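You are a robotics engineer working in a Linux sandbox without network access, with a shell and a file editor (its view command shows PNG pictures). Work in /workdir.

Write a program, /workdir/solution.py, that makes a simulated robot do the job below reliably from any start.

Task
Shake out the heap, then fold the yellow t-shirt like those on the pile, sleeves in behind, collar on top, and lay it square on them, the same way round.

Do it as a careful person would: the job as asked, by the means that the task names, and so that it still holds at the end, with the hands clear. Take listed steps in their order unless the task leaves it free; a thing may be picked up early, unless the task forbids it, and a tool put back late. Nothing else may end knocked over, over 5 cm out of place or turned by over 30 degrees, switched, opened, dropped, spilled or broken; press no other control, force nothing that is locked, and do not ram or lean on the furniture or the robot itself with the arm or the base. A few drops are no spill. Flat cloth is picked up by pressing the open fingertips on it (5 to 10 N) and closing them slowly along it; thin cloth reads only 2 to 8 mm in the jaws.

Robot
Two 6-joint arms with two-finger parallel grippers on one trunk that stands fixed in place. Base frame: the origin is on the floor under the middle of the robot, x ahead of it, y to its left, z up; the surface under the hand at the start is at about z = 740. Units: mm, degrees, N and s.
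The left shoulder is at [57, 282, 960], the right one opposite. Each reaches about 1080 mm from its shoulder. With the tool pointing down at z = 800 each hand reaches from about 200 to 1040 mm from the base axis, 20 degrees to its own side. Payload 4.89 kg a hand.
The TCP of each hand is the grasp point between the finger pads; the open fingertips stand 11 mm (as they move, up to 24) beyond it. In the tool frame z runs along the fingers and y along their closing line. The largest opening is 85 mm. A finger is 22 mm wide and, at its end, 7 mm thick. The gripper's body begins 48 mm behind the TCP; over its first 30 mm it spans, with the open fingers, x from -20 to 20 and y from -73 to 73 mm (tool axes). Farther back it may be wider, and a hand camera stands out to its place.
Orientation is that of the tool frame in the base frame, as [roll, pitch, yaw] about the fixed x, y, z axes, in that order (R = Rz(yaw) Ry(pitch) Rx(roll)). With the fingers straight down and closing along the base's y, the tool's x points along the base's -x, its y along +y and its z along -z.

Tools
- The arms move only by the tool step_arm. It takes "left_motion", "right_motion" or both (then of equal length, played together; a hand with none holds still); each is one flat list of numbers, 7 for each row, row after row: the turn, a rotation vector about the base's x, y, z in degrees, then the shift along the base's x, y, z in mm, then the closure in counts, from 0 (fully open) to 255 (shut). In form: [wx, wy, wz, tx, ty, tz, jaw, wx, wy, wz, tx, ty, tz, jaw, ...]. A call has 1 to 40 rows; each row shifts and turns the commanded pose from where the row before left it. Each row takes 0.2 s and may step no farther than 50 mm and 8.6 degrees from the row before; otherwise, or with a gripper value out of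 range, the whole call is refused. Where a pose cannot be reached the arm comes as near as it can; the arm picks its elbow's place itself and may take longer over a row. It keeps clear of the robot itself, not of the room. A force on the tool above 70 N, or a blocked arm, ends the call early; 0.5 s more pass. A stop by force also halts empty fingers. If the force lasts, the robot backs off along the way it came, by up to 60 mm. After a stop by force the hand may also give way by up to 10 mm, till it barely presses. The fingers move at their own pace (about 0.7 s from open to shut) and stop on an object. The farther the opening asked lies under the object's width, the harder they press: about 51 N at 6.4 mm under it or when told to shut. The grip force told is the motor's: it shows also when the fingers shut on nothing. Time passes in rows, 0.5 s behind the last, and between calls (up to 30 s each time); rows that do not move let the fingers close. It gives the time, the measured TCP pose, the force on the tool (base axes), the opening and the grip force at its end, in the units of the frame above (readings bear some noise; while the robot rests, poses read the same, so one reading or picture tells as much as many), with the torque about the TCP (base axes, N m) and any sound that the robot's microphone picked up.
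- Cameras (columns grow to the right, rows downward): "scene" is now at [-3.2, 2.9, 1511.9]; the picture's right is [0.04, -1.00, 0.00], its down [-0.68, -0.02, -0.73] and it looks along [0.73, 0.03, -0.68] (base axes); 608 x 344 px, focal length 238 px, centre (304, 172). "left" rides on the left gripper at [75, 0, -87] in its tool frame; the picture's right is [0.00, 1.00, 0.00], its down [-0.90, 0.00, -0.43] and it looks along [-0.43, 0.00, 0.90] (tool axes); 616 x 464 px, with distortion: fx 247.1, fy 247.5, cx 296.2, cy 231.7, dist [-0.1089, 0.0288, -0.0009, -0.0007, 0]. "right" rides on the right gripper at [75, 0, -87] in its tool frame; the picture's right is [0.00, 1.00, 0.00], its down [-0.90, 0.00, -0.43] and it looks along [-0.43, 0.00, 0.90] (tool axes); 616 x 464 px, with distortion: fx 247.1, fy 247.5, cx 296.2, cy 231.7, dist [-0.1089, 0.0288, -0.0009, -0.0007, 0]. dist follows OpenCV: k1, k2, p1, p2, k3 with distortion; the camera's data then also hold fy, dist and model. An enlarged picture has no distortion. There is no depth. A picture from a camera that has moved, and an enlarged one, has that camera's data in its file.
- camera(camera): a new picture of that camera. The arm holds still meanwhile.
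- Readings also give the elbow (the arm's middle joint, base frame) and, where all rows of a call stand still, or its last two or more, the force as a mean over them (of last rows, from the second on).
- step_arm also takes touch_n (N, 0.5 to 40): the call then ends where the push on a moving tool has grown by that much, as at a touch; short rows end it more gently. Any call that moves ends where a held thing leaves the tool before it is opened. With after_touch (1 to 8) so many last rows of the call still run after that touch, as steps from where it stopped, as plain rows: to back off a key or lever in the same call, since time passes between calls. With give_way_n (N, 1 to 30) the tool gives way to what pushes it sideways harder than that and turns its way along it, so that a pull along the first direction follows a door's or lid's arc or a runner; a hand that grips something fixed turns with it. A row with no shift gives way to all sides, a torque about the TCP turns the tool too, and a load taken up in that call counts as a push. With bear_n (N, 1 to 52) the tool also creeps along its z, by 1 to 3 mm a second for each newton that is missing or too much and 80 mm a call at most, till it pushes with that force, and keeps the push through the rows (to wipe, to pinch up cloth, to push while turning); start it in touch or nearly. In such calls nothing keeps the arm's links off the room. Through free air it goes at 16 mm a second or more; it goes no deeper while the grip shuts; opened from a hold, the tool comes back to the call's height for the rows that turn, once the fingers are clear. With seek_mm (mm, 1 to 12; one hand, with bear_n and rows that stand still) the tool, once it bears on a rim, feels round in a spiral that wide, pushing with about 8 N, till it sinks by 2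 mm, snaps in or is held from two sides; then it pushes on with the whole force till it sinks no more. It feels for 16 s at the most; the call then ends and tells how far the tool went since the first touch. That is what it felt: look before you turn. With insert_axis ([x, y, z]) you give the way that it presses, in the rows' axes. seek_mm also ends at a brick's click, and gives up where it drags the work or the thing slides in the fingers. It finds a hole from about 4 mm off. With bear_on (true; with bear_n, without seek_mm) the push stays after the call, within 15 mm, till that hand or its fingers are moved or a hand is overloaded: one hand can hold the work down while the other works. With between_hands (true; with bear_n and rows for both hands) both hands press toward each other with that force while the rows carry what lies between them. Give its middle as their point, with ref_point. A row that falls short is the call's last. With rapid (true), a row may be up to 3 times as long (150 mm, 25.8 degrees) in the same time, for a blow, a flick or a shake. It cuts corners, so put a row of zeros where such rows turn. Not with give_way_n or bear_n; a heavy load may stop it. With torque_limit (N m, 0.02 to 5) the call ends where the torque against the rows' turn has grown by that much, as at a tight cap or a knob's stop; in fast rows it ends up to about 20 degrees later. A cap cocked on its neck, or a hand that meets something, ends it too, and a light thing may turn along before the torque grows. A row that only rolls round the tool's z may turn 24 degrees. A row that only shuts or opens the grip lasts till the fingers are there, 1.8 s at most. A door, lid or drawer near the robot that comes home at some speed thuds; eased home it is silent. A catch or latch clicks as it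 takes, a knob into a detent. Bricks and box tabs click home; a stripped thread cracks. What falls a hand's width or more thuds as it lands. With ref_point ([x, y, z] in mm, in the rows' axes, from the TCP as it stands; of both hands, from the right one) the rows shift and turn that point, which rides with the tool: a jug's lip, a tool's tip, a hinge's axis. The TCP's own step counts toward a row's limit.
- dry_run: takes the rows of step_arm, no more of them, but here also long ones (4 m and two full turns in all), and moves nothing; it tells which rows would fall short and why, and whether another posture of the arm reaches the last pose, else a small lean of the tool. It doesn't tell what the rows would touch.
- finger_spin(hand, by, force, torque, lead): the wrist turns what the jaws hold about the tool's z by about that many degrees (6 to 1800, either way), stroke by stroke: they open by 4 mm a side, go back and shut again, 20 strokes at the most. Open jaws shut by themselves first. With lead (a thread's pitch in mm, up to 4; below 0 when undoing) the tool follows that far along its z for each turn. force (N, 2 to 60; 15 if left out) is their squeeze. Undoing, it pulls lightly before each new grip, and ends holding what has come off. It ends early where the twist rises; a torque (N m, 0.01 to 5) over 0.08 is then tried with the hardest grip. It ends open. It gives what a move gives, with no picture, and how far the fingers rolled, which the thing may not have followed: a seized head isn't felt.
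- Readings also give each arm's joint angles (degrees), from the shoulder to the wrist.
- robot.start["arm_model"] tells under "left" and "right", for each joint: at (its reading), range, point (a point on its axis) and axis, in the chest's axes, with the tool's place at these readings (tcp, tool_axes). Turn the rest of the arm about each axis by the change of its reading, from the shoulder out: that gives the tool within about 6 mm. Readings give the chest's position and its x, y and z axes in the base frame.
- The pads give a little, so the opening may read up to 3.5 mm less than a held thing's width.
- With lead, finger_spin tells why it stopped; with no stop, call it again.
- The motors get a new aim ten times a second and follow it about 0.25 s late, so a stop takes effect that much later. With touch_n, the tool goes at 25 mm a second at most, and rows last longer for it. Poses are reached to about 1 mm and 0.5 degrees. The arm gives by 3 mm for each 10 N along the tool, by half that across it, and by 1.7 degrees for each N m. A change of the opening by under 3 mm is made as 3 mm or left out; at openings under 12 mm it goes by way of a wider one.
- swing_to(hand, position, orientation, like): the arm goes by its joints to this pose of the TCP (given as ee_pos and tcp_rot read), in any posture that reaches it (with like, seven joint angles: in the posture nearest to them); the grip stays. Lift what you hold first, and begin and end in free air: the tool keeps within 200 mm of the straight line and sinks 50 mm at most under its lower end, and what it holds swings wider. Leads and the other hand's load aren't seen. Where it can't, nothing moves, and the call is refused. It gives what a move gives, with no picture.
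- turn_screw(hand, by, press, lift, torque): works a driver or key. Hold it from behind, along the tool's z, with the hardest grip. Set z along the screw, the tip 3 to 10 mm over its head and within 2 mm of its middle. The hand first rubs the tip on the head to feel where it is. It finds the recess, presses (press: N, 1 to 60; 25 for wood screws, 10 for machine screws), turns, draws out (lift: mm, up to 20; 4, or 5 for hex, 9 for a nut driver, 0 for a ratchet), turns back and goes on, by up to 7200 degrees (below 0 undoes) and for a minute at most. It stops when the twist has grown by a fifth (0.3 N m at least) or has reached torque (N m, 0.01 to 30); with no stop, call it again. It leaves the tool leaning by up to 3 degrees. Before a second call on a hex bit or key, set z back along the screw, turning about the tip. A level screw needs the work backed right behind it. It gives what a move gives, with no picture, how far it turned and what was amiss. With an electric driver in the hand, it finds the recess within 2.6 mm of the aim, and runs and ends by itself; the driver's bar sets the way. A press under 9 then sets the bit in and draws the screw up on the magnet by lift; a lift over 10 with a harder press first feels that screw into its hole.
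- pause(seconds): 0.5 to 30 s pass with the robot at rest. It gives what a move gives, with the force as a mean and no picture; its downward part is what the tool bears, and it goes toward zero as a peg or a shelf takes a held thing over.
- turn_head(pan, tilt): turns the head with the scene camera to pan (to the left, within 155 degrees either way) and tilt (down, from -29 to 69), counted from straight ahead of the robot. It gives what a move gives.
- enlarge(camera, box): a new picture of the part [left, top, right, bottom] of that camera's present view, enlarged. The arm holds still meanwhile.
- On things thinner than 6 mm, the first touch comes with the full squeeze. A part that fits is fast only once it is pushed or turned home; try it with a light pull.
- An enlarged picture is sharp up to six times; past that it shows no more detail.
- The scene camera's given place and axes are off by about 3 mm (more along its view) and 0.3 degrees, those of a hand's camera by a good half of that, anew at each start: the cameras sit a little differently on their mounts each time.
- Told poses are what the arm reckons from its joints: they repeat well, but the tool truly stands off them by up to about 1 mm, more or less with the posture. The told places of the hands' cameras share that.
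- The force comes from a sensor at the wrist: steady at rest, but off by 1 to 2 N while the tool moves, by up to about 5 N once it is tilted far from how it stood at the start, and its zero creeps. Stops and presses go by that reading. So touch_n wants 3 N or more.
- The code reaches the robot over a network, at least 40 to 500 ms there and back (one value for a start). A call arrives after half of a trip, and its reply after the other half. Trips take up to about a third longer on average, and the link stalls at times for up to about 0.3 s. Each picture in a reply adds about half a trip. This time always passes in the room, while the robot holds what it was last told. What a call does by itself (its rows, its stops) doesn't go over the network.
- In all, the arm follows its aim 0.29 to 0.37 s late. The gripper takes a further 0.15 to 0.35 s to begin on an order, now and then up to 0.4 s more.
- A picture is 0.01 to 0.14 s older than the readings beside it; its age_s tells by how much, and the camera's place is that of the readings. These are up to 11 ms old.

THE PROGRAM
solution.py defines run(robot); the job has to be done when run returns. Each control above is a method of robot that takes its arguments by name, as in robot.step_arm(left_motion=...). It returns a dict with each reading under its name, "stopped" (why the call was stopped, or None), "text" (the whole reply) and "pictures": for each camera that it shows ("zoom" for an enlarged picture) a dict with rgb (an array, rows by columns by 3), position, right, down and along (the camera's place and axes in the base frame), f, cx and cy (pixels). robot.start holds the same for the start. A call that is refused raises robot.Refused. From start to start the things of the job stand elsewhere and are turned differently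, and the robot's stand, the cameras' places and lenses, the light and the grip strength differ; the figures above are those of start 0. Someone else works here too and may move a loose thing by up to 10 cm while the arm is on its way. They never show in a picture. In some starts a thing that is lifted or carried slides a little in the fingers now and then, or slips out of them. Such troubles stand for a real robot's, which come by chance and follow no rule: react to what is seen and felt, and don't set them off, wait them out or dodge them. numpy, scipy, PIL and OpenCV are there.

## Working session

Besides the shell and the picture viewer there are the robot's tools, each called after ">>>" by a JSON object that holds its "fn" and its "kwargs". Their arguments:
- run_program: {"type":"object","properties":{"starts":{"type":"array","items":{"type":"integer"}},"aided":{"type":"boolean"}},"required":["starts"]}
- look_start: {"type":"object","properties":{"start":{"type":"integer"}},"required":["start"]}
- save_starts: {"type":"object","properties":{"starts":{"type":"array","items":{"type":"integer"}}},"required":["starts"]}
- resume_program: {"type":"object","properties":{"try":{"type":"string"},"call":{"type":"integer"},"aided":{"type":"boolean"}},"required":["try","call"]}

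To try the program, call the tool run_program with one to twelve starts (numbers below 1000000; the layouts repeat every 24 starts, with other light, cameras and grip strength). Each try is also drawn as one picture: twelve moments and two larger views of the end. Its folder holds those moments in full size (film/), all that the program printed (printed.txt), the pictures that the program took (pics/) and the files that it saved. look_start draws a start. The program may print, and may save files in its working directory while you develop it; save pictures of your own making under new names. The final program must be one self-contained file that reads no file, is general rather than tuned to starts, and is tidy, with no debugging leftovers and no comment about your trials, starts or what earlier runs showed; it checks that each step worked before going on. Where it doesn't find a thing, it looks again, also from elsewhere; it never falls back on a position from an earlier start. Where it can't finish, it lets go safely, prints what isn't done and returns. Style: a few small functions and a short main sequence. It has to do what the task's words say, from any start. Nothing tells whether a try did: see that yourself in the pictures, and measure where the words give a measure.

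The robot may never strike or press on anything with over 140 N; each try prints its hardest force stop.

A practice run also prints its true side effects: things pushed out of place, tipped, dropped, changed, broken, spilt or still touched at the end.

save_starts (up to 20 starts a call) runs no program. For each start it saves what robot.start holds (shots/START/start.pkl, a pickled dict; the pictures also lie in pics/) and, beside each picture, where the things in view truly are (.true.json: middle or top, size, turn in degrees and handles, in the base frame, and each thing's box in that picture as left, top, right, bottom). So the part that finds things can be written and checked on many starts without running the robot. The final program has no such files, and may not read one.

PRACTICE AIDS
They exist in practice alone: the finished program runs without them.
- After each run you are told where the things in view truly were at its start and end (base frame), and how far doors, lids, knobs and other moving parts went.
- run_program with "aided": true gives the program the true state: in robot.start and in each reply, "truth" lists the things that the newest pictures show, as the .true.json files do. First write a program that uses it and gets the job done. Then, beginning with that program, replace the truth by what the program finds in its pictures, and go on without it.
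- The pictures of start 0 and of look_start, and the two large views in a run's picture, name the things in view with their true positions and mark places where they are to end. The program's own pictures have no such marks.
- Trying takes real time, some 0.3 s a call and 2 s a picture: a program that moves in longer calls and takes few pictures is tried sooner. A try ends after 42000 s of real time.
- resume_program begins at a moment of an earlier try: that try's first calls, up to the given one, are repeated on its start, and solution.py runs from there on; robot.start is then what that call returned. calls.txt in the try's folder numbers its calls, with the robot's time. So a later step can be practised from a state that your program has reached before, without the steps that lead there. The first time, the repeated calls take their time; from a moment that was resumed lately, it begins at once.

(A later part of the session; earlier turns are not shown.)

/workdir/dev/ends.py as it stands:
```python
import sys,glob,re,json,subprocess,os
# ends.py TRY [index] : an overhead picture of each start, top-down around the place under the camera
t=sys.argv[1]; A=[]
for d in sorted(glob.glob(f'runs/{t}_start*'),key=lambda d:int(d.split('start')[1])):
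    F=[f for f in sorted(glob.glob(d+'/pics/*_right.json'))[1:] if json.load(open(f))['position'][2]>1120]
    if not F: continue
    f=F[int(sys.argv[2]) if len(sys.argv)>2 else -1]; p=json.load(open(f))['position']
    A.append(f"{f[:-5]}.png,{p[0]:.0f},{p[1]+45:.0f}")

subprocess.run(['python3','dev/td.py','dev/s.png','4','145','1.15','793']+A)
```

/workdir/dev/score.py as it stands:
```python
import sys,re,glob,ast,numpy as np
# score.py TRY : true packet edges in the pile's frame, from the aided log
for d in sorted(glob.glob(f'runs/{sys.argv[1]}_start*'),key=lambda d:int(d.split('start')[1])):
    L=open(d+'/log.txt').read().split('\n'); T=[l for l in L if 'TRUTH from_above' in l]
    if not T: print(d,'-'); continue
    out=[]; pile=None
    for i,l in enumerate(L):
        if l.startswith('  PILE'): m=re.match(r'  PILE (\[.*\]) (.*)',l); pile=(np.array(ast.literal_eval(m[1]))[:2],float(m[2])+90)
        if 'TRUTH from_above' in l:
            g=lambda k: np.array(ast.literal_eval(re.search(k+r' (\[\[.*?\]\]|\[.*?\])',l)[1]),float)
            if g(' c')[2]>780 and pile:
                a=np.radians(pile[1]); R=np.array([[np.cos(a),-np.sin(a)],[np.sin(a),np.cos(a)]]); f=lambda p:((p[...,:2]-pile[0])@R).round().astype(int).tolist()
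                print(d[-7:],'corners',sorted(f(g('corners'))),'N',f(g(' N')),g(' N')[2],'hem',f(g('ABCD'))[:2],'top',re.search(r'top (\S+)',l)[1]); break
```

>>> {"fn": "run_program", "kwargs": {"starts": [27,34,44,47,25,28,29,39,33,31,41,45], "aided": true}}

```text
start 27: the program ran to its end; ended at 210 s after 104 calls; force stops 0; side effects: none; picture: runs/018_start27/film.png
truly, at the start (base frame, mm): yellow t-shirt middle [688.0, -204.0, 762.0], its own corners (two of the hem, then the upper outer ends) [[633.0, -214.0, 743.0], [693.0, -200.0, 742.0], [703.0, -273.0, 741.0], [676.0, -82.0, 742.0]], the middle of its top edge [741.0, -182.0, 742.0], 22% lying open; folded green t-shirt middle [711.0, -467.0, 771.0], turned -89.0 degrees; folded blue t-shirt middle [721.0, -463.0, 750.0], turned -92.0 degrees
truly, at the end (base frame, mm): yellow t-shirt middle [689.0, -468.0, 795.0], its own corners (two of the hem, then the upper outer ends) [[762.0, -412.0, 789.0], [775.0, -519.0, 788.0], [700.0, -424.0, 798.0], [723.0, -507.0, 807.0]], the middle of its top edge [813.0, -460.0, 783.0], 29% lying open; folded green t-shirt middle [701.0, -468.0, 771.0], turned -87.0 degrees; folded blue t-shirt middle [718.0, -468.0, 750.0], turned -88.0 degrees
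The shirt lies folded on the pile.

start 34: the program ran to its end; ended at 189 s after 104 calls; force stops 0; side effects: none; picture: runs/018_start34/film.png
truly, at the start (base frame, mm): yellow t-shirt middle [710.0, -353.0, 762.0], its own corners (two of the hem, then the upper outer ends) [[655.0, -362.0, 743.0], [716.0, -349.0, 742.0], [724.0, -422.0, 741.0], [700.0, -230.0, 742.0]], the middle of its top edge [764.0, -332.0, 742.0], 22% lying open; folded green t-shirt middle [598.0, -563.0, 771.0], turned -92.0 degrees; folded blue t-shirt middle [608.0, -562.0, 750.0], turned -95.0 degrees
truly, at the end (base frame, mm): yellow t-shirt middle [569.0, -557.0, 794.0], its own corners (two of the hem, then the upper outer ends) [[638.0, -549.0, 795.0], [635.0, -606.0, 794.0], [599.0, -506.0, 794.0], [606.0, -617.0, 800.0]], the middle of its top edge [689.0, -582.0, 783.0], 28% lying open; folded green t-shirt middle [588.0, -565.0, 771.0], turned -102.0 degrees; folded blue t-shirt middle [596.0, -571.0, 750.0], turned -106.0 degrees
The shirt lies folded on the pile.

start 44: the program ran to its end; ended at 188 s after 104 calls; force stops 0; side effects: none; picture: runs/018_start44/film.png
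truly, at the start (base frame, mm): yellow t-shirt middle [781.0, -62.0, 762.0], its own corners (two of the hem, then the upper outer ends) [[726.0, -63.0, 743.0], [788.0, -58.0, 742.0], [787.0, -132.0, 741.0], [788.0, 61.0, 742.0]], the middle of its top edge [838.0, -48.0, 742.0], 22% lying open
truly, at the end (base frame, mm): yellow t-shirt middle [895.0, -337.0, 794.0], its own corners (two of the hem, then the upper outer ends) [[962.0, -283.0, 789.0], [963.0, -400.0, 787.0], [943.0, -289.0, 801.0], [934.0, -378.0, 801.0]], the middle of its top edge [1017.0, -345.0, 782.0], 30% lying open
The shirt lies folded on the pile.

start 47: the program ran to its end; ended at 220 s after 120 calls; force stops 0; side effects: none; picture: runs/018_start47/film.png
truly, at the start (base frame, mm): yellow t-shirt middle [806.0, -55.0, 762.0], its own corners (two of the hem, then the upper outer ends) [[762.0, -89.0, 743.0], [809.0, -48.0, 742.0], [852.0, -107.0, 741.0], [737.0, 47.0, 742.0]], the middle of its top edge [843.0, -10.0, 742.0], 22% lying open; folded green t-shirt middle [855.0, -270.0, 771.0], turned -103.0 degrees
truly, at the end (base frame, mm): yellow t-shirt middle [815.0, -260.0, 793.0], its own corners (two of the hem, then the upper outer ends) [[893.0, -238.0, 788.0], [889.0, -340.0, 786.0], [866.0, -218.0, 794.0], [855.0, -315.0, 797.0]], the middle of its top edge [935.0, -296.0, 783.0], 30% lying open
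The shirt lies folded on the pile.

start 25: the program ran to its end; ended at 189 s after 105 calls; force stops 0; side effects: none; picture: runs/018_start25/film.png
truly, at the start (base frame, mm): yellow t-shirt middle [787.0, -68.0, 762.0], its own corners (two of the hem, then the upper outer ends) [[750.0, -109.0, 743.0], [788.0, -61.0, 742.0], [842.0, -111.0, 741.0], [700.0, 20.0, 742.0]], the middle of its top edge [814.0, -17.0, 742.0], 22% lying open; folded green t-shirt middle [741.0, -353.0, 771.0], turned -90.0 degrees; folded blue t-shirt middle [751.0, -350.0, 750.0], turned -92.0 degrees
truly, at the end (base frame, mm): yellow t-shirt middle [709.0, -350.0, 794.0], its own corners (two of the hem, then the upper outer ends) [[782.0, -314.0, 790.0], [799.0, -416.0, 786.0], [743.0, -308.0, 791.0], [747.0, -397.0, 800.0]], the middle of its top edge [831.0, -349.0, 783.0], 29% lying open; folded green t-shirt middle [731.0, -349.0, 771.0], turned -91.0 degrees; folded blue t-shirt middle [742.0, -355.0, 750.0], turned -93.0 degrees
The shirt lies folded on the pile.

start 28: the program ran to its end; ended at 177 s after 105 calls; force stops 0; side effects: none; picture: runs/018_start28/film.png
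truly, at the start (base frame, mm): yellow t-shirt middle [757.0, -215.0, 762.0], its own corners (two of the hem, then the upper outer ends) [[706.0, -237.0, 743.0], [762.0, -210.0, 742.0], [788.0, -278.0, 741.0], [718.0, -99.0, 741.0]], the middle of its top edge [804.0, -182.0, 742.0], 22% lying open; folded green t-shirt middle [748.0, -430.0, 771.0], turned -89.0 degrees; folded blue t-shirt middle [758.0, -426.0, 750.0], turned -92.0 degrees
truly, at the end (base frame, mm): yellow t-shirt middle [720.0, -432.0, 793.0], its own corners (two of the hem, then the upper outer ends) [[801.0, -386.0, 788.0], [807.0, -494.0, 788.0], [757.0, -385.0, 793.0], [751.0, -475.0, 800.0]], the middle of its top edge [842.0, -427.0, 783.0], 29% lying open; folded green t-shirt middle [739.0, -429.0, 771.0], turned -88.0 degrees; folded blue t-shirt middle [754.0, -433.0, 750.0], turned -90.0 degrees
The shirt lies folded on the pile.

start 29: the program ran to its end; ended at 195 s after 104 calls; force stops 0; side effects: none; picture: runs/018_start29/film.png
truly, at the start (base frame, mm): yellow t-shirt middle [718.0, 58.0, 762.0], its own corners (two of the hem, then the upper outer ends) [[669.0, 32.0, 743.0], [722.0, 64.0, 742.0], [754.0, -2.0, 741.0], [668.0, 170.0, 742.0]], the middle of its top edge [762.0, 95.0, 742.0], 22% lying open; folded green t-shirt middle [859.0, -230.0, 771.0], turned -78.0 degrees; folded blue t-shirt middle [869.0, -217.0, 750.0], turned -80.0 degrees
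truly, at the end (base frame, mm): yellow t-shirt middle [839.0, -237.0, 794.0], its own corners (two of the hem, then the upper outer ends) [[892.0, -163.0, 787.0], [945.0, -263.0, 786.0], [851.0, -179.0, 795.0], [889.0, -263.0, 797.0]], the middle of its top edge [953.0, -190.0, 783.0], 30% lying open
The shirt lies folded on the pile.

start 39: the program ran to its end; ended at 170 s after 105 calls; force stops 0; side effects: none; picture: runs/018_start39/film.png
truly, at the start (base frame, mm): yellow t-shirt middle [770.0, 60.0, 762.0], its own corners (two of the hem, then the upper outer ends) [[716.0, 46.0, 743.0], [775.0, 65.0, 742.0], [791.0, -7.0, 741.0], [748.0, 181.0, 742.0]], the middle of its top edge [821.0, 86.0, 742.0], 22% lying open; folded green t-shirt middle [820.0, -242.0, 771.0], turned -100.0 degrees; folded blue t-shirt middle [830.0, -245.0, 750.0], turned -102.0 degrees
truly, at the end (base frame, mm): yellow t-shirt middle [793.0, -243.0, 793.0], its own corners (two of the hem, then the upper outer ends) [[876.0, -204.0, 789.0], [870.0, -305.0, 786.0], [828.0, -200.0, 794.0], [834.0, -295.0, 801.0]], the middle of its top edge [917.0, -256.0, 783.0], 30% lying open
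The shirt lies folded on the pile.

start 33: the program ran to its end; ended at 139 s after 88 calls; force stops 0; side effects: none; picture: runs/018_start33/film.png
truly, at the start (base frame, mm): yellow t-shirt middle [755.0, 65.0, 762.0], its own corners (two of the hem, then the upper outer ends) [[713.0, 29.0, 743.0], [758.0, 71.0, 742.0], [803.0, 13.0, 741.0], [683.0, 164.0, 742.0]], the middle of its top edge [790.0, 110.0, 742.0], 22% lying open; folded green t-shirt middle [724.0, -229.0, 771.0], turned -74.0 degrees; folded blue t-shirt middle [734.0, -217.0, 750.0], turned -77.0 degrees
truly, at the end (base frame, mm): yellow t-shirt middle [706.0, -231.0, 794.0], its own corners (two of the hem, then the upper outer ends) [[761.0, -176.0, 790.0], [806.0, -261.0, 787.0], [731.0, -178.0, 802.0], [761.0, -273.0, 805.0]], the middle of its top edge [825.0, -202.0, 783.0], 30% lying open
truly, parts that move: table lamp switch slides from 0 (shut) to 2 (open) mm: -0 at the start, -0 to -0 on the way, -0 at the end
The shirt lies folded on the pile.

start 31: the program ran to its end; ended at 165 s after 89 calls; force stops 0; side effects: none; picture: runs/018_start31/film.png
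truly, at the start (base frame, mm): yellow t-shirt middle [804.0, 10.0, 762.0], its own corners (two of the hem, then the upper outer ends) [[760.0, -24.0, 743.0], [807.0, 17.0, 742.0], [850.0, -43.0, 741.0], [736.0, 113.0, 742.0]], the middle of its top edge [841.0, 55.0, 742.0], 22% lying open; folded green t-shirt middle [682.0, -211.0, 771.0], turned -93.0 degrees; folded blue t-shirt middle [692.0, -211.0, 750.0], turned -96.0 degrees
truly, at the end (base frame, mm): yellow t-shirt middle [670.0, -211.0, 793.0], its own corners (two of the hem, then the upper outer ends) [[751.0, -177.0, 788.0], [742.0, -259.0, 792.0], [725.0, -175.0, 791.0], [714.0, -258.0, 804.0]], the middle of its top edge [794.0, -201.0, 783.0], 30% lying open; folded green t-shirt middle [682.0, -211.0, 771.0], turned -93.0 degrees
The shirt lies folded on the pile.

start 41: the program ran to its end; ended at 134 s after 88 calls; force stops 0; side effects: none; picture: runs/018_start41/film.png
truly, at the start (base frame, mm): yellow t-shirt middle [757.0, 24.0, 762.0], its own corners (two of the hem, then the upper outer ends) [[704.0, 9.0, 743.0], [762.0, 29.0, 742.0], [780.0, -42.0, 741.0], [732.0, 144.0, 742.0]], the middle of its top edge [808.0, 51.0, 742.0], 22% lying open; folded green t-shirt middle [742.0, -287.0, 771.0], turned -92.0 degrees; folded blue t-shirt middle [752.0, -286.0, 750.0], turned -94.0 degrees
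truly, at the end (base frame, mm): yellow t-shirt middle [727.0, -288.0, 793.0], its own corners (two of the hem, then the upper outer ends) [[807.0, -254.0, 789.0], [808.0, -337.0, 787.0], [770.0, -239.0, 794.0], [761.0, -324.0, 800.0]], the middle of its top edge [849.0, -287.0, 783.0], 29% lying open; folded green t-shirt middle [742.0, -287.0, 771.0], turned -92.0 degrees
The shirt lies folded on the pile.

start 45: the program ran to its end; ended at 195 s after 104 calls; force stops 0; side effects: none; picture: runs/018_start45/film.png
truly, at the start (base frame, mm): yellow t-shirt middle [751.0, -110.0, 762.0], its own corners (two of the hem, then the upper outer ends) [[698.0, -127.0, 743.0], [755.0, -105.0, 742.0], [776.0, -175.0, 741.0], [721.0, 9.0, 742.0]], the middle of its top edge [800.0, -81.0, 742.0], 22% lying open; folded green t-shirt middle [848.0, -381.0, 771.0], turned -100.0 degrees; folded blue t-shirt middle [857.0, -384.0, 750.0], turned -103.0 degrees
truly, at the end (base frame, mm): yellow t-shirt middle [821.0, -378.0, 794.0], its own corners (two of the hem, then the upper outer ends) [[893.0, -370.0, 787.0], [869.0, -436.0, 788.0], [889.0, -346.0, 795.0], [855.0, -443.0, 802.0]], the middle of its top edge [944.0, -417.0, 781.0], 30% lying open
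The shirt lies folded on the pile.
```

```bash
cd /workdir; python3 dev/score.py 018; sed -i "s/'3','150','1.5','793'/'4','145','1.15','793'/; s/^print(A)//" dev/ends.py; python3 dev/ends.py 018; for s in 47 34; do echo == $s; grep -E "PILE|   pile .* h (3|4)[0-9]\.[1-9]|^push_pile" runs/018_start$s/log.txt | sed -E 's/ t=[0-9.]+ w=[0-9]+//; s/ gf.*!!/ !!/' | grep -vE "push_pile\[[1-6]\]" | cut -c1-150; done
```

```text
start25 corners [[-117, -92], [-117, 91], [94, 92], [96, -86]] N [101, 3] 783.0 hem [[51, 37], [70, -65]] top 812.0
start27 corners [[-108, 88], [-107, -96], [102, 90], [104, -84]] N [111, 2] 783.0 hem [[64, 53], [71, -54]] top 815.0
start28 corners [[-119, 81], [-111, -94], [95, -89], [95, 89]] N [103, -1] 783.0 hem [[64, 41], [66, -67]] top 814.0
start29 corners [[-119, 77], [-110, -98], [88, 100], [105, -78]] N [105, 11] 783.0 hem [[53, 55], [76, -56]] top 817.0
start31 corners [[-113, 88], [-107, -94], [95, 101], [108, -86]] N [111, 16] 783.0 hem [[67, 38], [62, -45]] top 814.0
start33 corners [[-115, -86], [-112, 98], [95, -89], [99, 88]] N [105, -2] 783.0 hem [[50, 41], [70, -53]] top 816.0
start34 corners [[-119, 88], [-115, -88], [98, 91], [102, -74]] N [102, 5] 783.0 hem [[47, 26], [55, -30]] top 813.0
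start39 corners [[-115, 85], [-110, -99], [98, 91], [99, -86]] N [109, 1] 783.0 hem [[61, 47], [70, -54]] top 813.0
start41 corners [[-120, 79], [-107, -95], [98, 93], [104, -85]] N [107, 4] 783.0 hem [[64, 35], [68, -48]] top 812.0
start44 corners [[-109, 88], [-103, -94], [106, 89], [112, -86]] N [115, -2] 782.0 hem [[57, 56], [66, -60]] top 817.0
start45 corners [[-112, -93], [-112, 90], [106, 93], [115, -82]] N [116, 6] 782.0 hem [[52, 32], [52, -38]] top 813.0
start47 corners [[-120, 89], [-114, -84], [93, 92], [98, -90]] N [106, -4] 783.0 hem [[52, 41], [72, -59]] top 813.0
== 47
  PILE [855.0, -270.0, 771.0] -103.0
   pile [ 851.3 -270.7] ang -12.5 215x179 h 41.3
push_pile[11] | r [882, -412, -2, -103, -1, -5, 78] lean[-1, -5] d[-0.7, 0.3, 0.2] F[1.1, 0.2, 0.5] gap 78.1 gf 0.1
push_pile[11] | r [837, -225, -1, -103, -1, -5, 78] lean[-1, -5] d[0.4, -0.7, -0.7] F[0.4, -0.5, 0.4] gap 78.1 gf 0.2
  PILE [807.0, -108.0, 771.0] -104.0
   pile [ 804.2 -108.3] ang -14.0 215x178 h 41.3
  PILE [807.0, -108.0, 771.0] -104.0
push_pile[7] | r [780, 23, 50, -104, -5, -19, 78] lean[-3, -18] d[-1.0, 1.0, 0.1] F[1.9, -0.8, 1.8] gap 78.5 gf 0.1
push_pile[11] | r [779, 23, -2, -104, -5, -19, 78] lean[-4, -19] d[-0.2, -0.2, 0.5] F[1.5, -1.0, 1.6] gap 78.5 gf 0.0
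push_pile[11] | r [821, -165, 0, -104, -5, -19, 78] lean[-5, -20] d[-0.2, 0.6, 2.1] F[0.3, 2.1, 4.7] gap 79.2 gf 1.6
  PILE [829.0, -264.0, 771.0] -105.0
   pile [ 822.9 -261.5] ang -14.0 255x199 h 41.3
push_pile[11] | r [671, -213, -2, -14, 19, -5, 78] lean[20, -5] d[0.4, -0.8, -0.9] F[0.3, -0.6, 3.1] gap 78.5 gf 0.1
  PILE [833.0, -265.0, 771.0] -105.0
   pile [ 827.  -262.3] ang -14.4 255x198 h 41.3
push_pile[11] | r [675, -214, -2, -14, 19, -5, 78] lean[19, -5] d[0.1, 0.7, -0.4] F[0.6, -0.6, 3.3] gap 78.5 gf 0.0
  PILE [833.0, -265.0, 771.0] -105.0
   pile [ 827.3 -261.9] ang -14.5 255x198 h 41.3
== 34
  PILE [598.0, -563.0, 771.0] -92.0
   pile [ 600.  -564.4] ang -1.8 217x178 h 41.7
push_pile[11] | r [656, -697, -2, -92, 0, -5, 78] lean[0, -5] d[0.4, -0.2, -1.1] F[-0.4, -0.2, 0.3] gap 77.5 gf 0.0
push_pile[9] | r [596, -557, -2, -92, 0, -5, 78] lean[0, -5] d[-0.1, -0.1, 0.5] F[-0.3, -0.7, -0.8] gap 78.0 gf 0.2
  PILE [545.0, -447.0, 771.0] -96.0
   pile [ 545.8 -448. ] ang -5.9 216x180 h 41.7
  PILE [545.0, -447.0, 771.0] -96.0
push_pile[11] | r [502, -320, -2, -96, -2, -20, 78] lean[-2, -20] d[-0.2, -0.4, 0.1] F[0.5, -0.1, -0.8] gap 78.0 gf 0.1
push_pile[9] | r [553, -463, -1, -96, -2, -20, 78] lean[-2, -20] d[-0.6, 0.7, 2.4] F[-1.2, 4.1, 6.2] gap 78.7 gf 2.7
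  PILE [588.0, -565.0, 771.0] -102.0
   pile [ 585.  -558.7] ang -10.5 253x199 h 41.7
```

View /workdir/dev/s.png

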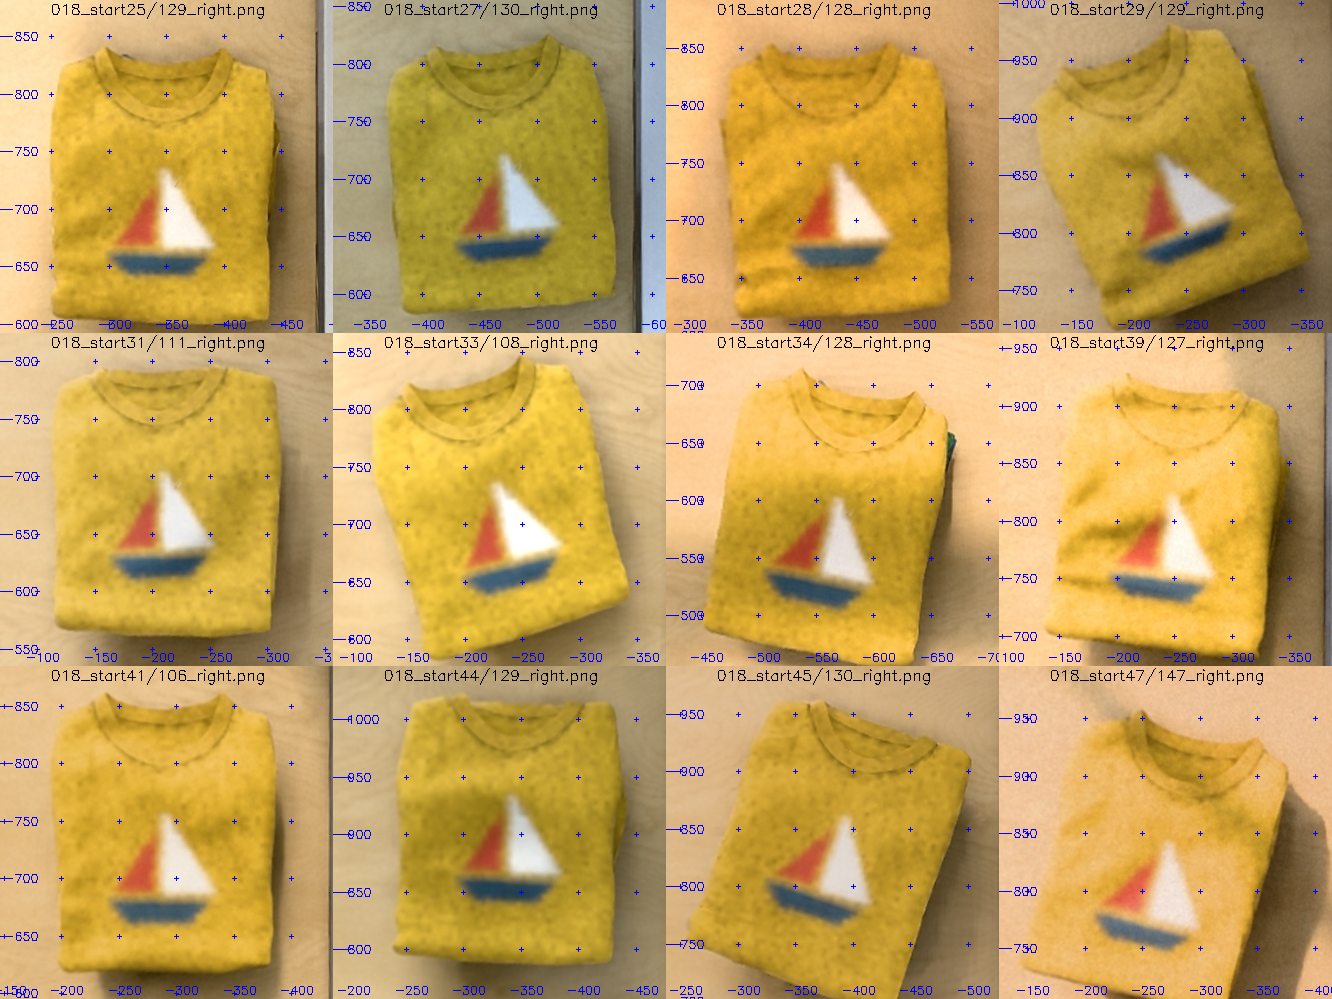

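```bash
cd /workdir; ls; ls dev; wc dev/main.py; sed -n 1,330p dev/main.py
```

```text
dev
pics
runs
shots
solution.py
start0
cap.py
e1.py
e2.py
e3.py
e4.py
e5.py
e6.py
ends.py
kin.py
lib0.py
lib1.py
lib2.py
lib3.py
lib4.py
main.py
main_v1.py
main_v2.py
mk.py
mock.py
mock2.py
s.png
s2.png
score.py
see.py
sheet.py
sheet0.py
sheet_scene0.png
sheet_scene1.png
t3.py
t4.py
t5.py
t6.py
td.py
top.py
vs.py
wrap.py
x1.py
x2.py
x3.py
x4.py
x5.py
  728  4367 33766 dev/main.py
"""Shake out a t-shirt, fold it like those on the pile and lay it on them.

The shirt is spread face down with its collar toward the robot. Its sides are folded in, its hem is
laid just short of the collar, and the packet is carried by its fold and turned over onto the pile.
A pile that the left hand cannot reach is slid nearer for that, and then slid back. A look after each
step tells whether it worked. Units are mm and degrees; heights count from the table.
"""
from contextlib import suppress

import cv2
import numpy as np
from scipy import ndimage
from scipy.spatial.transform import Rotation

TABLE = 740.0
HANDS = ('left', 'right')
SIDE = {'left': 1, 'right': -1}
CROSSWISE = {'left': -90, 'right': 90}  # yaws that close the jaws along x, hand cameras outward
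FINGERTIP = 24                          # how far the shut fingers stand beyond the TCP
RAPID = 120                             # step of a row through free air
HEM_SHORT = 38                          # how far from the collar's tips the hem is laid
GRIP_HALF = 64                          # how far from its middle each hand holds the folded shirt
CELL = 2.0                              # pitch of the grid that pictures are laid onto
GRID = np.dstack(np.meshgrid(np.arange(140, 1160, CELL), np.arange(-760, 760, CELL), indexing='ij'))


class Trouble(Exception):
    """A step cannot go on."""


# ---------------------------------------------------------------- plane geometry

def vec(*values):
    return np.array(values, float)


def norm(v):
    return float(np.linalg.norm(v))


def unit(v):
    return v / max(norm(v), 1e-9)


def left_of(direction):
    return vec(-direction[1], direction[0])


def angle_of(direction):
    return float(np.degrees(np.arctan2(direction[1], direction[0])))


def heading(angle):
    return vec(np.cos(np.radians(angle)), np.sin(np.radians(angle)))


# ---------------------------------------------------------------- arms

def aim(xy=None, z=None, yaw=None, lean=None, gap=None):
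    """Fingertip place, yaw, lean of the fingers toward x and y, and opening; what is left out stays."""
    values = np.full(7, np.nan)
    for where, value in zip((slice(0, 2), 2, 3, slice(4, 6), 6), (xy, z, yaw, lean, gap)):
        if value is not None:
            values[where] = value
    return values


def parked(hand):
    return aim((430, 470 * SIDE[hand]), 260, 0, (0, 0))


def abreast(centre, half, z, axis=(1, 0), lean_back=0, splay=0):
    """Aims for both hands on either side of the centre, their jaws closing along the axis."""
    return {hand: aim(centre + left_of(axis) * SIDE[hand] * half, z, angle_of(axis) + CROSSWISE[hand],
                      -vec(*axis) * lean_back - left_of(axis) * SIDE[hand] * splay) for hand in HANDS}


def finger_axis(lean):
    tilt = np.radians(norm(lean))
    return vec(*unit(lean) * np.sin(tilt), -np.cos(tilt))


def orientation(yaw, lean):
    upright = Rotation.from_euler('xyz', [180, 0, 180 + yaw], degrees=True)
    return Rotation.from_rotvec([lean[1], -lean[0], 0], degrees=True) * upright


def arm_root(hand):
    return vec(60, 420 * SIDE[hand], 960 - TABLE)


def in_reach(hand, tip, lean):
    """Whether the wrist stays clear of its shoulder and the elbow keeps a bend."""
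    fingers = finger_axis(lean)
    wrist = tip - 266 * fingers - arm_root(hand)
    if norm(wrist[:2]) < 300:
        return False
    plane = heading(angle_of(wrist) + SIDE[hand] * np.degrees(np.arcsin(134 / norm(wrist[:2]))))
    forearm_end = wrist - 100 * unit(np.cross(fingers, vec(*left_of(plane), 0)))
    return np.hypot(forearm_end[:2] @ plane, forearm_end[2]) < 804


def reachable_lean(hand, goal):
    """The lean nearest to the one asked for with which the arm reaches the goal."""
    out, asked = unit(goal[:2] - arm_root(hand)[:2]), goal[4:6]
    for change in sorted(range(-40, int(66 - asked @ out)), key=abs):
        along = asked @ out + change
        room = np.sqrt(max(0, max(55, norm(asked)) ** 2 - along ** 2))
        lean = out * along + left_of(out) * np.clip(asked @ left_of(out), -room, room)
        if in_reach(hand, goal[:3], lean):
            break
    return lean


def tool_pose(hand, goal):
    lean = reachable_lean(hand, goal)
    return goal[:3] + vec(0, 0, TABLE) - FINGERTIP * finger_axis(lean), orientation(goal[3], lean)


def steps_between(poses, goals):
    """Each hand's turn and shift from one tool pose to another."""
    return {hand: vec(*(turn * poses[hand][1].inv()).as_rotvec(degrees=True), *(place - poses[hand][0]))
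            for hand, (place, turn) in goals.items()}


def row_count(steps, most_mm, most_degrees):
    return int(np.ceil(max(1, *(max(norm(step[:3]) / most_degrees, norm(step[3:]) / most_mm)
                                for step in steps.values()))))


class Bot:
    """The robot, moved by aims."""

    def __init__(self, robot):
        self.robot, self.state = robot, robot.start
        self.scene = robot.start['pictures']['scene']
        self.scene_error = vec(0, 0)  # what the hand cameras add to places seen by the scene camera
        self.aims = {hand: vec(*self.measured(hand), self.gap(hand)) for hand in HANDS}

    def pose(self, hand):
        return vec(*self.state[hand + '_ee_pos']), Rotation.from_euler('xyz', self.state[hand + '_tcp_rot'], True)

    def measured(self, hand):
        place, turn = self.pose(hand)
        fingers = turn.apply([0, 0, 1])
        lean = unit(fingers[:2]) * np.degrees(np.arccos(min(1, -fingers[2])))
        yaw = (orientation(0, lean).inv() * turn).as_rotvec(degrees=True)[2]
        return vec(*(place + FINGERTIP * fingers - vec(0, 0, TABLE)), -yaw, *lean)

    def xy(self, hand):
        return self.aims[hand][:2].copy()

    def gap(self, hand):
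        return self.state[hand + '_finger_gap']

    def span(self):
        return norm(self.xy('left') - self.xy('right'))

    def rows(self, legs, step):
        """The rows that lead through the legs, and the aims at their end."""
        aims = {hand: self.aims[hand] for hand in HANDS if any(hand in leg for leg in legs)}
        poses = {hand: self.pose(hand) for hand in aims}
        rows = {hand: [] for hand in aims}
        most_mm, most_degrees = (49.5, 8.5) if step < 50 else (149, 25.5)
        for leg in legs:
            goals = {hand: np.where(np.isnan(leg.get(hand, aim())), old, leg.get(hand, aim()))
                     for hand, old in aims.items()}
            whole = steps_between(poses, {hand: tool_pose(hand, goal) for hand, goal in goals.items()})
            count = row_count(whole, min(step, most_mm * 0.97), most_degrees * 0.95)
            for share in np.arange(1, count + 1) / count:
                next_poses = {hand: tool_pose(hand, old + (goals[hand] - old) * share) for hand, old in aims.items()}
                steps, poses = steps_between(poses, next_poses), next_poses
                parts = row_count(steps, most_mm, most_degrees)
                for hand in aims:
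                    closure = int(np.clip(round(255 - 3 * goals[hand][6]), 0, 255))
                    rows[hand] += [[*(steps[hand] / parts).tolist(), closure]] * parts
            aims = goals
        return rows, aims

    def move(self, *legs, step=49, **options):
        """Go through the legs, each a dict of aims by hand. Unless told to stop at a touch, it must arrive."""
        rows, aims = self.rows(legs, step)
        if step > 50:
            options['rapid'] = True
        for first in range(0, max(map(len, rows.values())), 40):
            motions = {hand + '_motion': sum(some[first:first + 40], []) for hand, some in rows.items()}
            self.state = self.robot.step_arm(**motions, **options)
            if self.state['stopped']:
                break
        arrived = not self.state['stopped'] and all(norm(self.measured(hand)[:3] - aims[hand][:3]) < 25 for hand in aims)
        for hand, goal in aims.items():
            known = 3 if arrived else 6
            self.aims[hand] = vec(*self.measured(hand)[:known], *goal[known:])
        if not arrived and 'touch_n' not in options:
            raise Trouble(self.state['stopped'] or 'an arm fell short')

    def picture(self, hand):
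        return self.robot.camera(camera=hand)['pictures'][hand]

    def enlarge(self, low, high):
        """An enlarged picture of the table between two corners."""
        pixels = project(self.scene, [(x, y, TABLE) for x in (low[0], high[0]) for y in (low[1], high[1])])
        size = self.scene['rgb'].shape[1::-1]
        box = [*np.clip(pixels.min(0), 0, vec(*size) - 20), *np.clip(pixels.max(0), 20, size)]
        return self.robot.enlarge(camera='scene', box=[int(edge) for edge in box])['pictures']['zoom']

    def turn_head(self, pan):
        self.state = self.robot.turn_head(pan=pan, tilt=self.state['head pan, tilt'][1])
        self.scene = self.picture('scene')


# ---------------------------------------------------------------- seeing

def project(picture, points):
    """Pixel coordinates of points in the base frame."""
    rays = np.asarray(points, float) - picture['position']
    depth = np.maximum(rays @ picture['along'], 1)
    x, y = rays @ picture['right'] / depth, rays @ picture['down'] / depth
    k1, k2 = picture.get('dist', (0, 0))[:2]
    r2 = np.minimum(x * x + y * y, 4)
    scale = 1 + k1 * r2 + k2 * r2 * r2
    return np.stack([picture['cx'] + picture['f'] * x * scale,
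                     picture['cy'] + picture.get('fy', picture['f']) * y * scale], -1)


def main_patch(mask, bridge=1):
    """The largest patch of a mask together with those within some cells of it, holes filled."""
    labels, count = ndimage.label(ndimage.binary_dilation(mask, iterations=bridge))
    if count:
        mask = mask & (labels == np.argmax(np.bincount(labels[mask])))
    return ndimage.binary_fill_holes(ndimage.binary_closing(mask, iterations=3))


class View:
    """A picture laid onto the table's grid at some height and sorted by colour."""

    def __init__(self, picture, height=3, error=(0, 0)):
        pixels = project(picture, np.dstack([GRID - error, np.full(GRID.shape[:2], TABLE + height)]))
        u, v = pixels.clip(-9, 9999).astype(np.float32).transpose(2, 0, 1)
        rgb = picture['rgb'].astype(np.float32)
        if 'dist' in picture:
            rgb = rgb[:250]  # a hand camera sees its own fingers below this row
        self.seen = (u >= 1) & (v >= 1) & (u < rgb.shape[1] - 2) & (v < rgb.shape[0] - 2)
        r, g, b = rgb.transpose(2, 0, 1)
        table = rgb[(r + g + b > 300) & (r > 1.2 * b) & (b > 0.6 * g) & (r > g)]
        balance = vec(215, 190, 150) / np.median(table, 0) if len(table) > 500 else 1
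        r, g, b = (cv2.remap(cv2.GaussianBlur(rgb, (0, 0), 0.8), u, v, cv2.INTER_LINEAR) * balance).transpose(2, 0, 1)
        tint = 2 * g - r - b
        self.yellow = ndimage.binary_opening(
            self.seen & (tint > np.minimum(30, 0.2 * (g + 60))) & (r > 0.93 * g) & (g > 1.33 * b))
        self.wood = self.seen & (tint < 25) & (r > 1.2 * b) & (r > g) & (r > 110)
        self.green = ndimage.binary_opening(self.seen & (g > 1.15 * r + 4) & (g > 0.97 * b), iterations=2)
        self.cloth = main_patch(self.yellow, 5)
        self.points = GRID[self.cloth]

    def shows_print(self):
        """Whether the print on the shirt's front can be seen."""
        return ndimage.binary_opening(self.cloth & ~self.yellow & ~self.wood, iterations=2).sum() * CELL ** 2 > 1200

    def corners(self, arm=8):
        """The corners of the shirt's outline, each with the direction into the cloth."""
        found = []
        for outline in cv2.findContours(self.cloth.astype(np.uint8), cv2.RETR_EXTERNAL, cv2.CHAIN_APPROX_NONE)[0]:
            if len(outline) < 6 * arm:
                continue
            j, i = outline[:, 0].T
            points = ndimage.gaussian_filter1d(GRID[i, j], 1, axis=0, mode='wrap')
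            chords = np.array([np.roll(points, shift, 0) - points for shift in (arm, -arm)])
            chords /= np.linalg.norm(chords, axis=2, keepdims=True).clip(1e-6)
            inward = chords.sum(0)
            probes = np.round((points + 4 * inward - GRID[0, 0]) / CELL).astype(int).T
            convex = ndimage.map_coordinates(self.cloth, probes, order=0)
            sharp = np.where(convex, chords.prod(0).sum(1), -1)
            cut = ndimage.maximum_filter1d(~ndimage.binary_erosion(self.seen, iterations=2)[i, j], arm + 1, mode='wrap')
            peaks = (sharp == ndimage.maximum_filter1d(sharp, 2 * arm + 1, mode='wrap')) & (sharp > -0.75) & ~cut
            found += [(points[k] - 2 * unit(inward[k]), unit(inward[k])) for k in np.flatnonzero(peaks)]
        return found

    def edge(self, point, out, reach=40):
        """Where the cloth ends on the line from the point outward."""
        rays = self.points - point
        band = rays[(np.abs(rays @ left_of(out)) < 8) & (np.abs(rays @ out) < reach)] @ out
        return point + out * np.percentile(band, 98) if len(band) else point

    def shift_to(self, close, spot, most=11):
        """The shift that lays this outline onto a closer view around the spot; None if they do not fit."""
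        i, j = np.nonzero((close.yellow | close.wood) & (np.linalg.norm(GRID - spot, axis=2) < 70))
        if len(i) < 500:
            return None
        padded, yellow = np.pad(self.cloth, most), close.yellow[i, j]
        costs = {(di, dj): np.mean(padded[i + most - di, j + most - dj] != yellow) + np.hypot(di, dj) * 0.0012
                 for di in range(-most, most + 1) for dj in range(-most, most + 1)}
        best = min(costs, key=costs.get)
        return vec(*best) * CELL if costs[best] < 0.06 and norm(best) * CELL < 17 else None


class Shape:
    """Frame and measures of an outline, taken from the direction in which it ends most like a rectangle."""

    def __init__(self, points, around=0, depth=150):
        def fill(angle):
            along = points @ heading(angle)
            end = points[along > along.max() - depth] @ left_of(heading(angle))
            return len(end) * CELL ** 2 / (depth * (np.ptp(end) + CELL))

        angle = max(around + np.arange(-30, 31, 2), key=fill)
        self.points, self.fill, self.axis = points, fill(angle), heading(angle)
        for _ in range(2):
            stations = (points @ self.axis).max() - np.linspace(25, depth, 8)
            slope = np.polyfit(stations, [np.mean(self.sides(at - 4, at + 4)) for at in stations], 1)[0]
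            self.axis = heading(angle_of(self.axis) + np.clip(np.degrees(slope), -3, 3))
        along = points @ self.axis
        self.left = left_of(self.axis)
        self.near, self.far = along.min(), np.percentile(along[along > along.max() - depth], 98) + depth * 0.02
        sides = self.sides(self.far - depth, self.far - 20)
        self.length, self.width, self.middle = self.far - self.near, np.ptp(sides) / 0.98, np.mean(sides)
        self.span = np.ptp(self.sides(self.near, self.far))

    def sides(self, start, end):
        """How far the outline reaches to the right and to the left between two stations of the axis."""
        along = self.points @ self.axis
        band = self.points[(along > start) & (along < end)] @ left_of(self.axis)
        return np.percentile(band, [1, 99]) if len(band) else vec(0, 0)

    def at(self, along, aside, middle=None):
        return self.axis * along + self.left * (aside + (self.middle if middle is None else middle))

    def fits(self, **limits):
        return self.fill > 0.85 and all(low < getattr(self, name) < high for name, (low, high) in limits.items())
```

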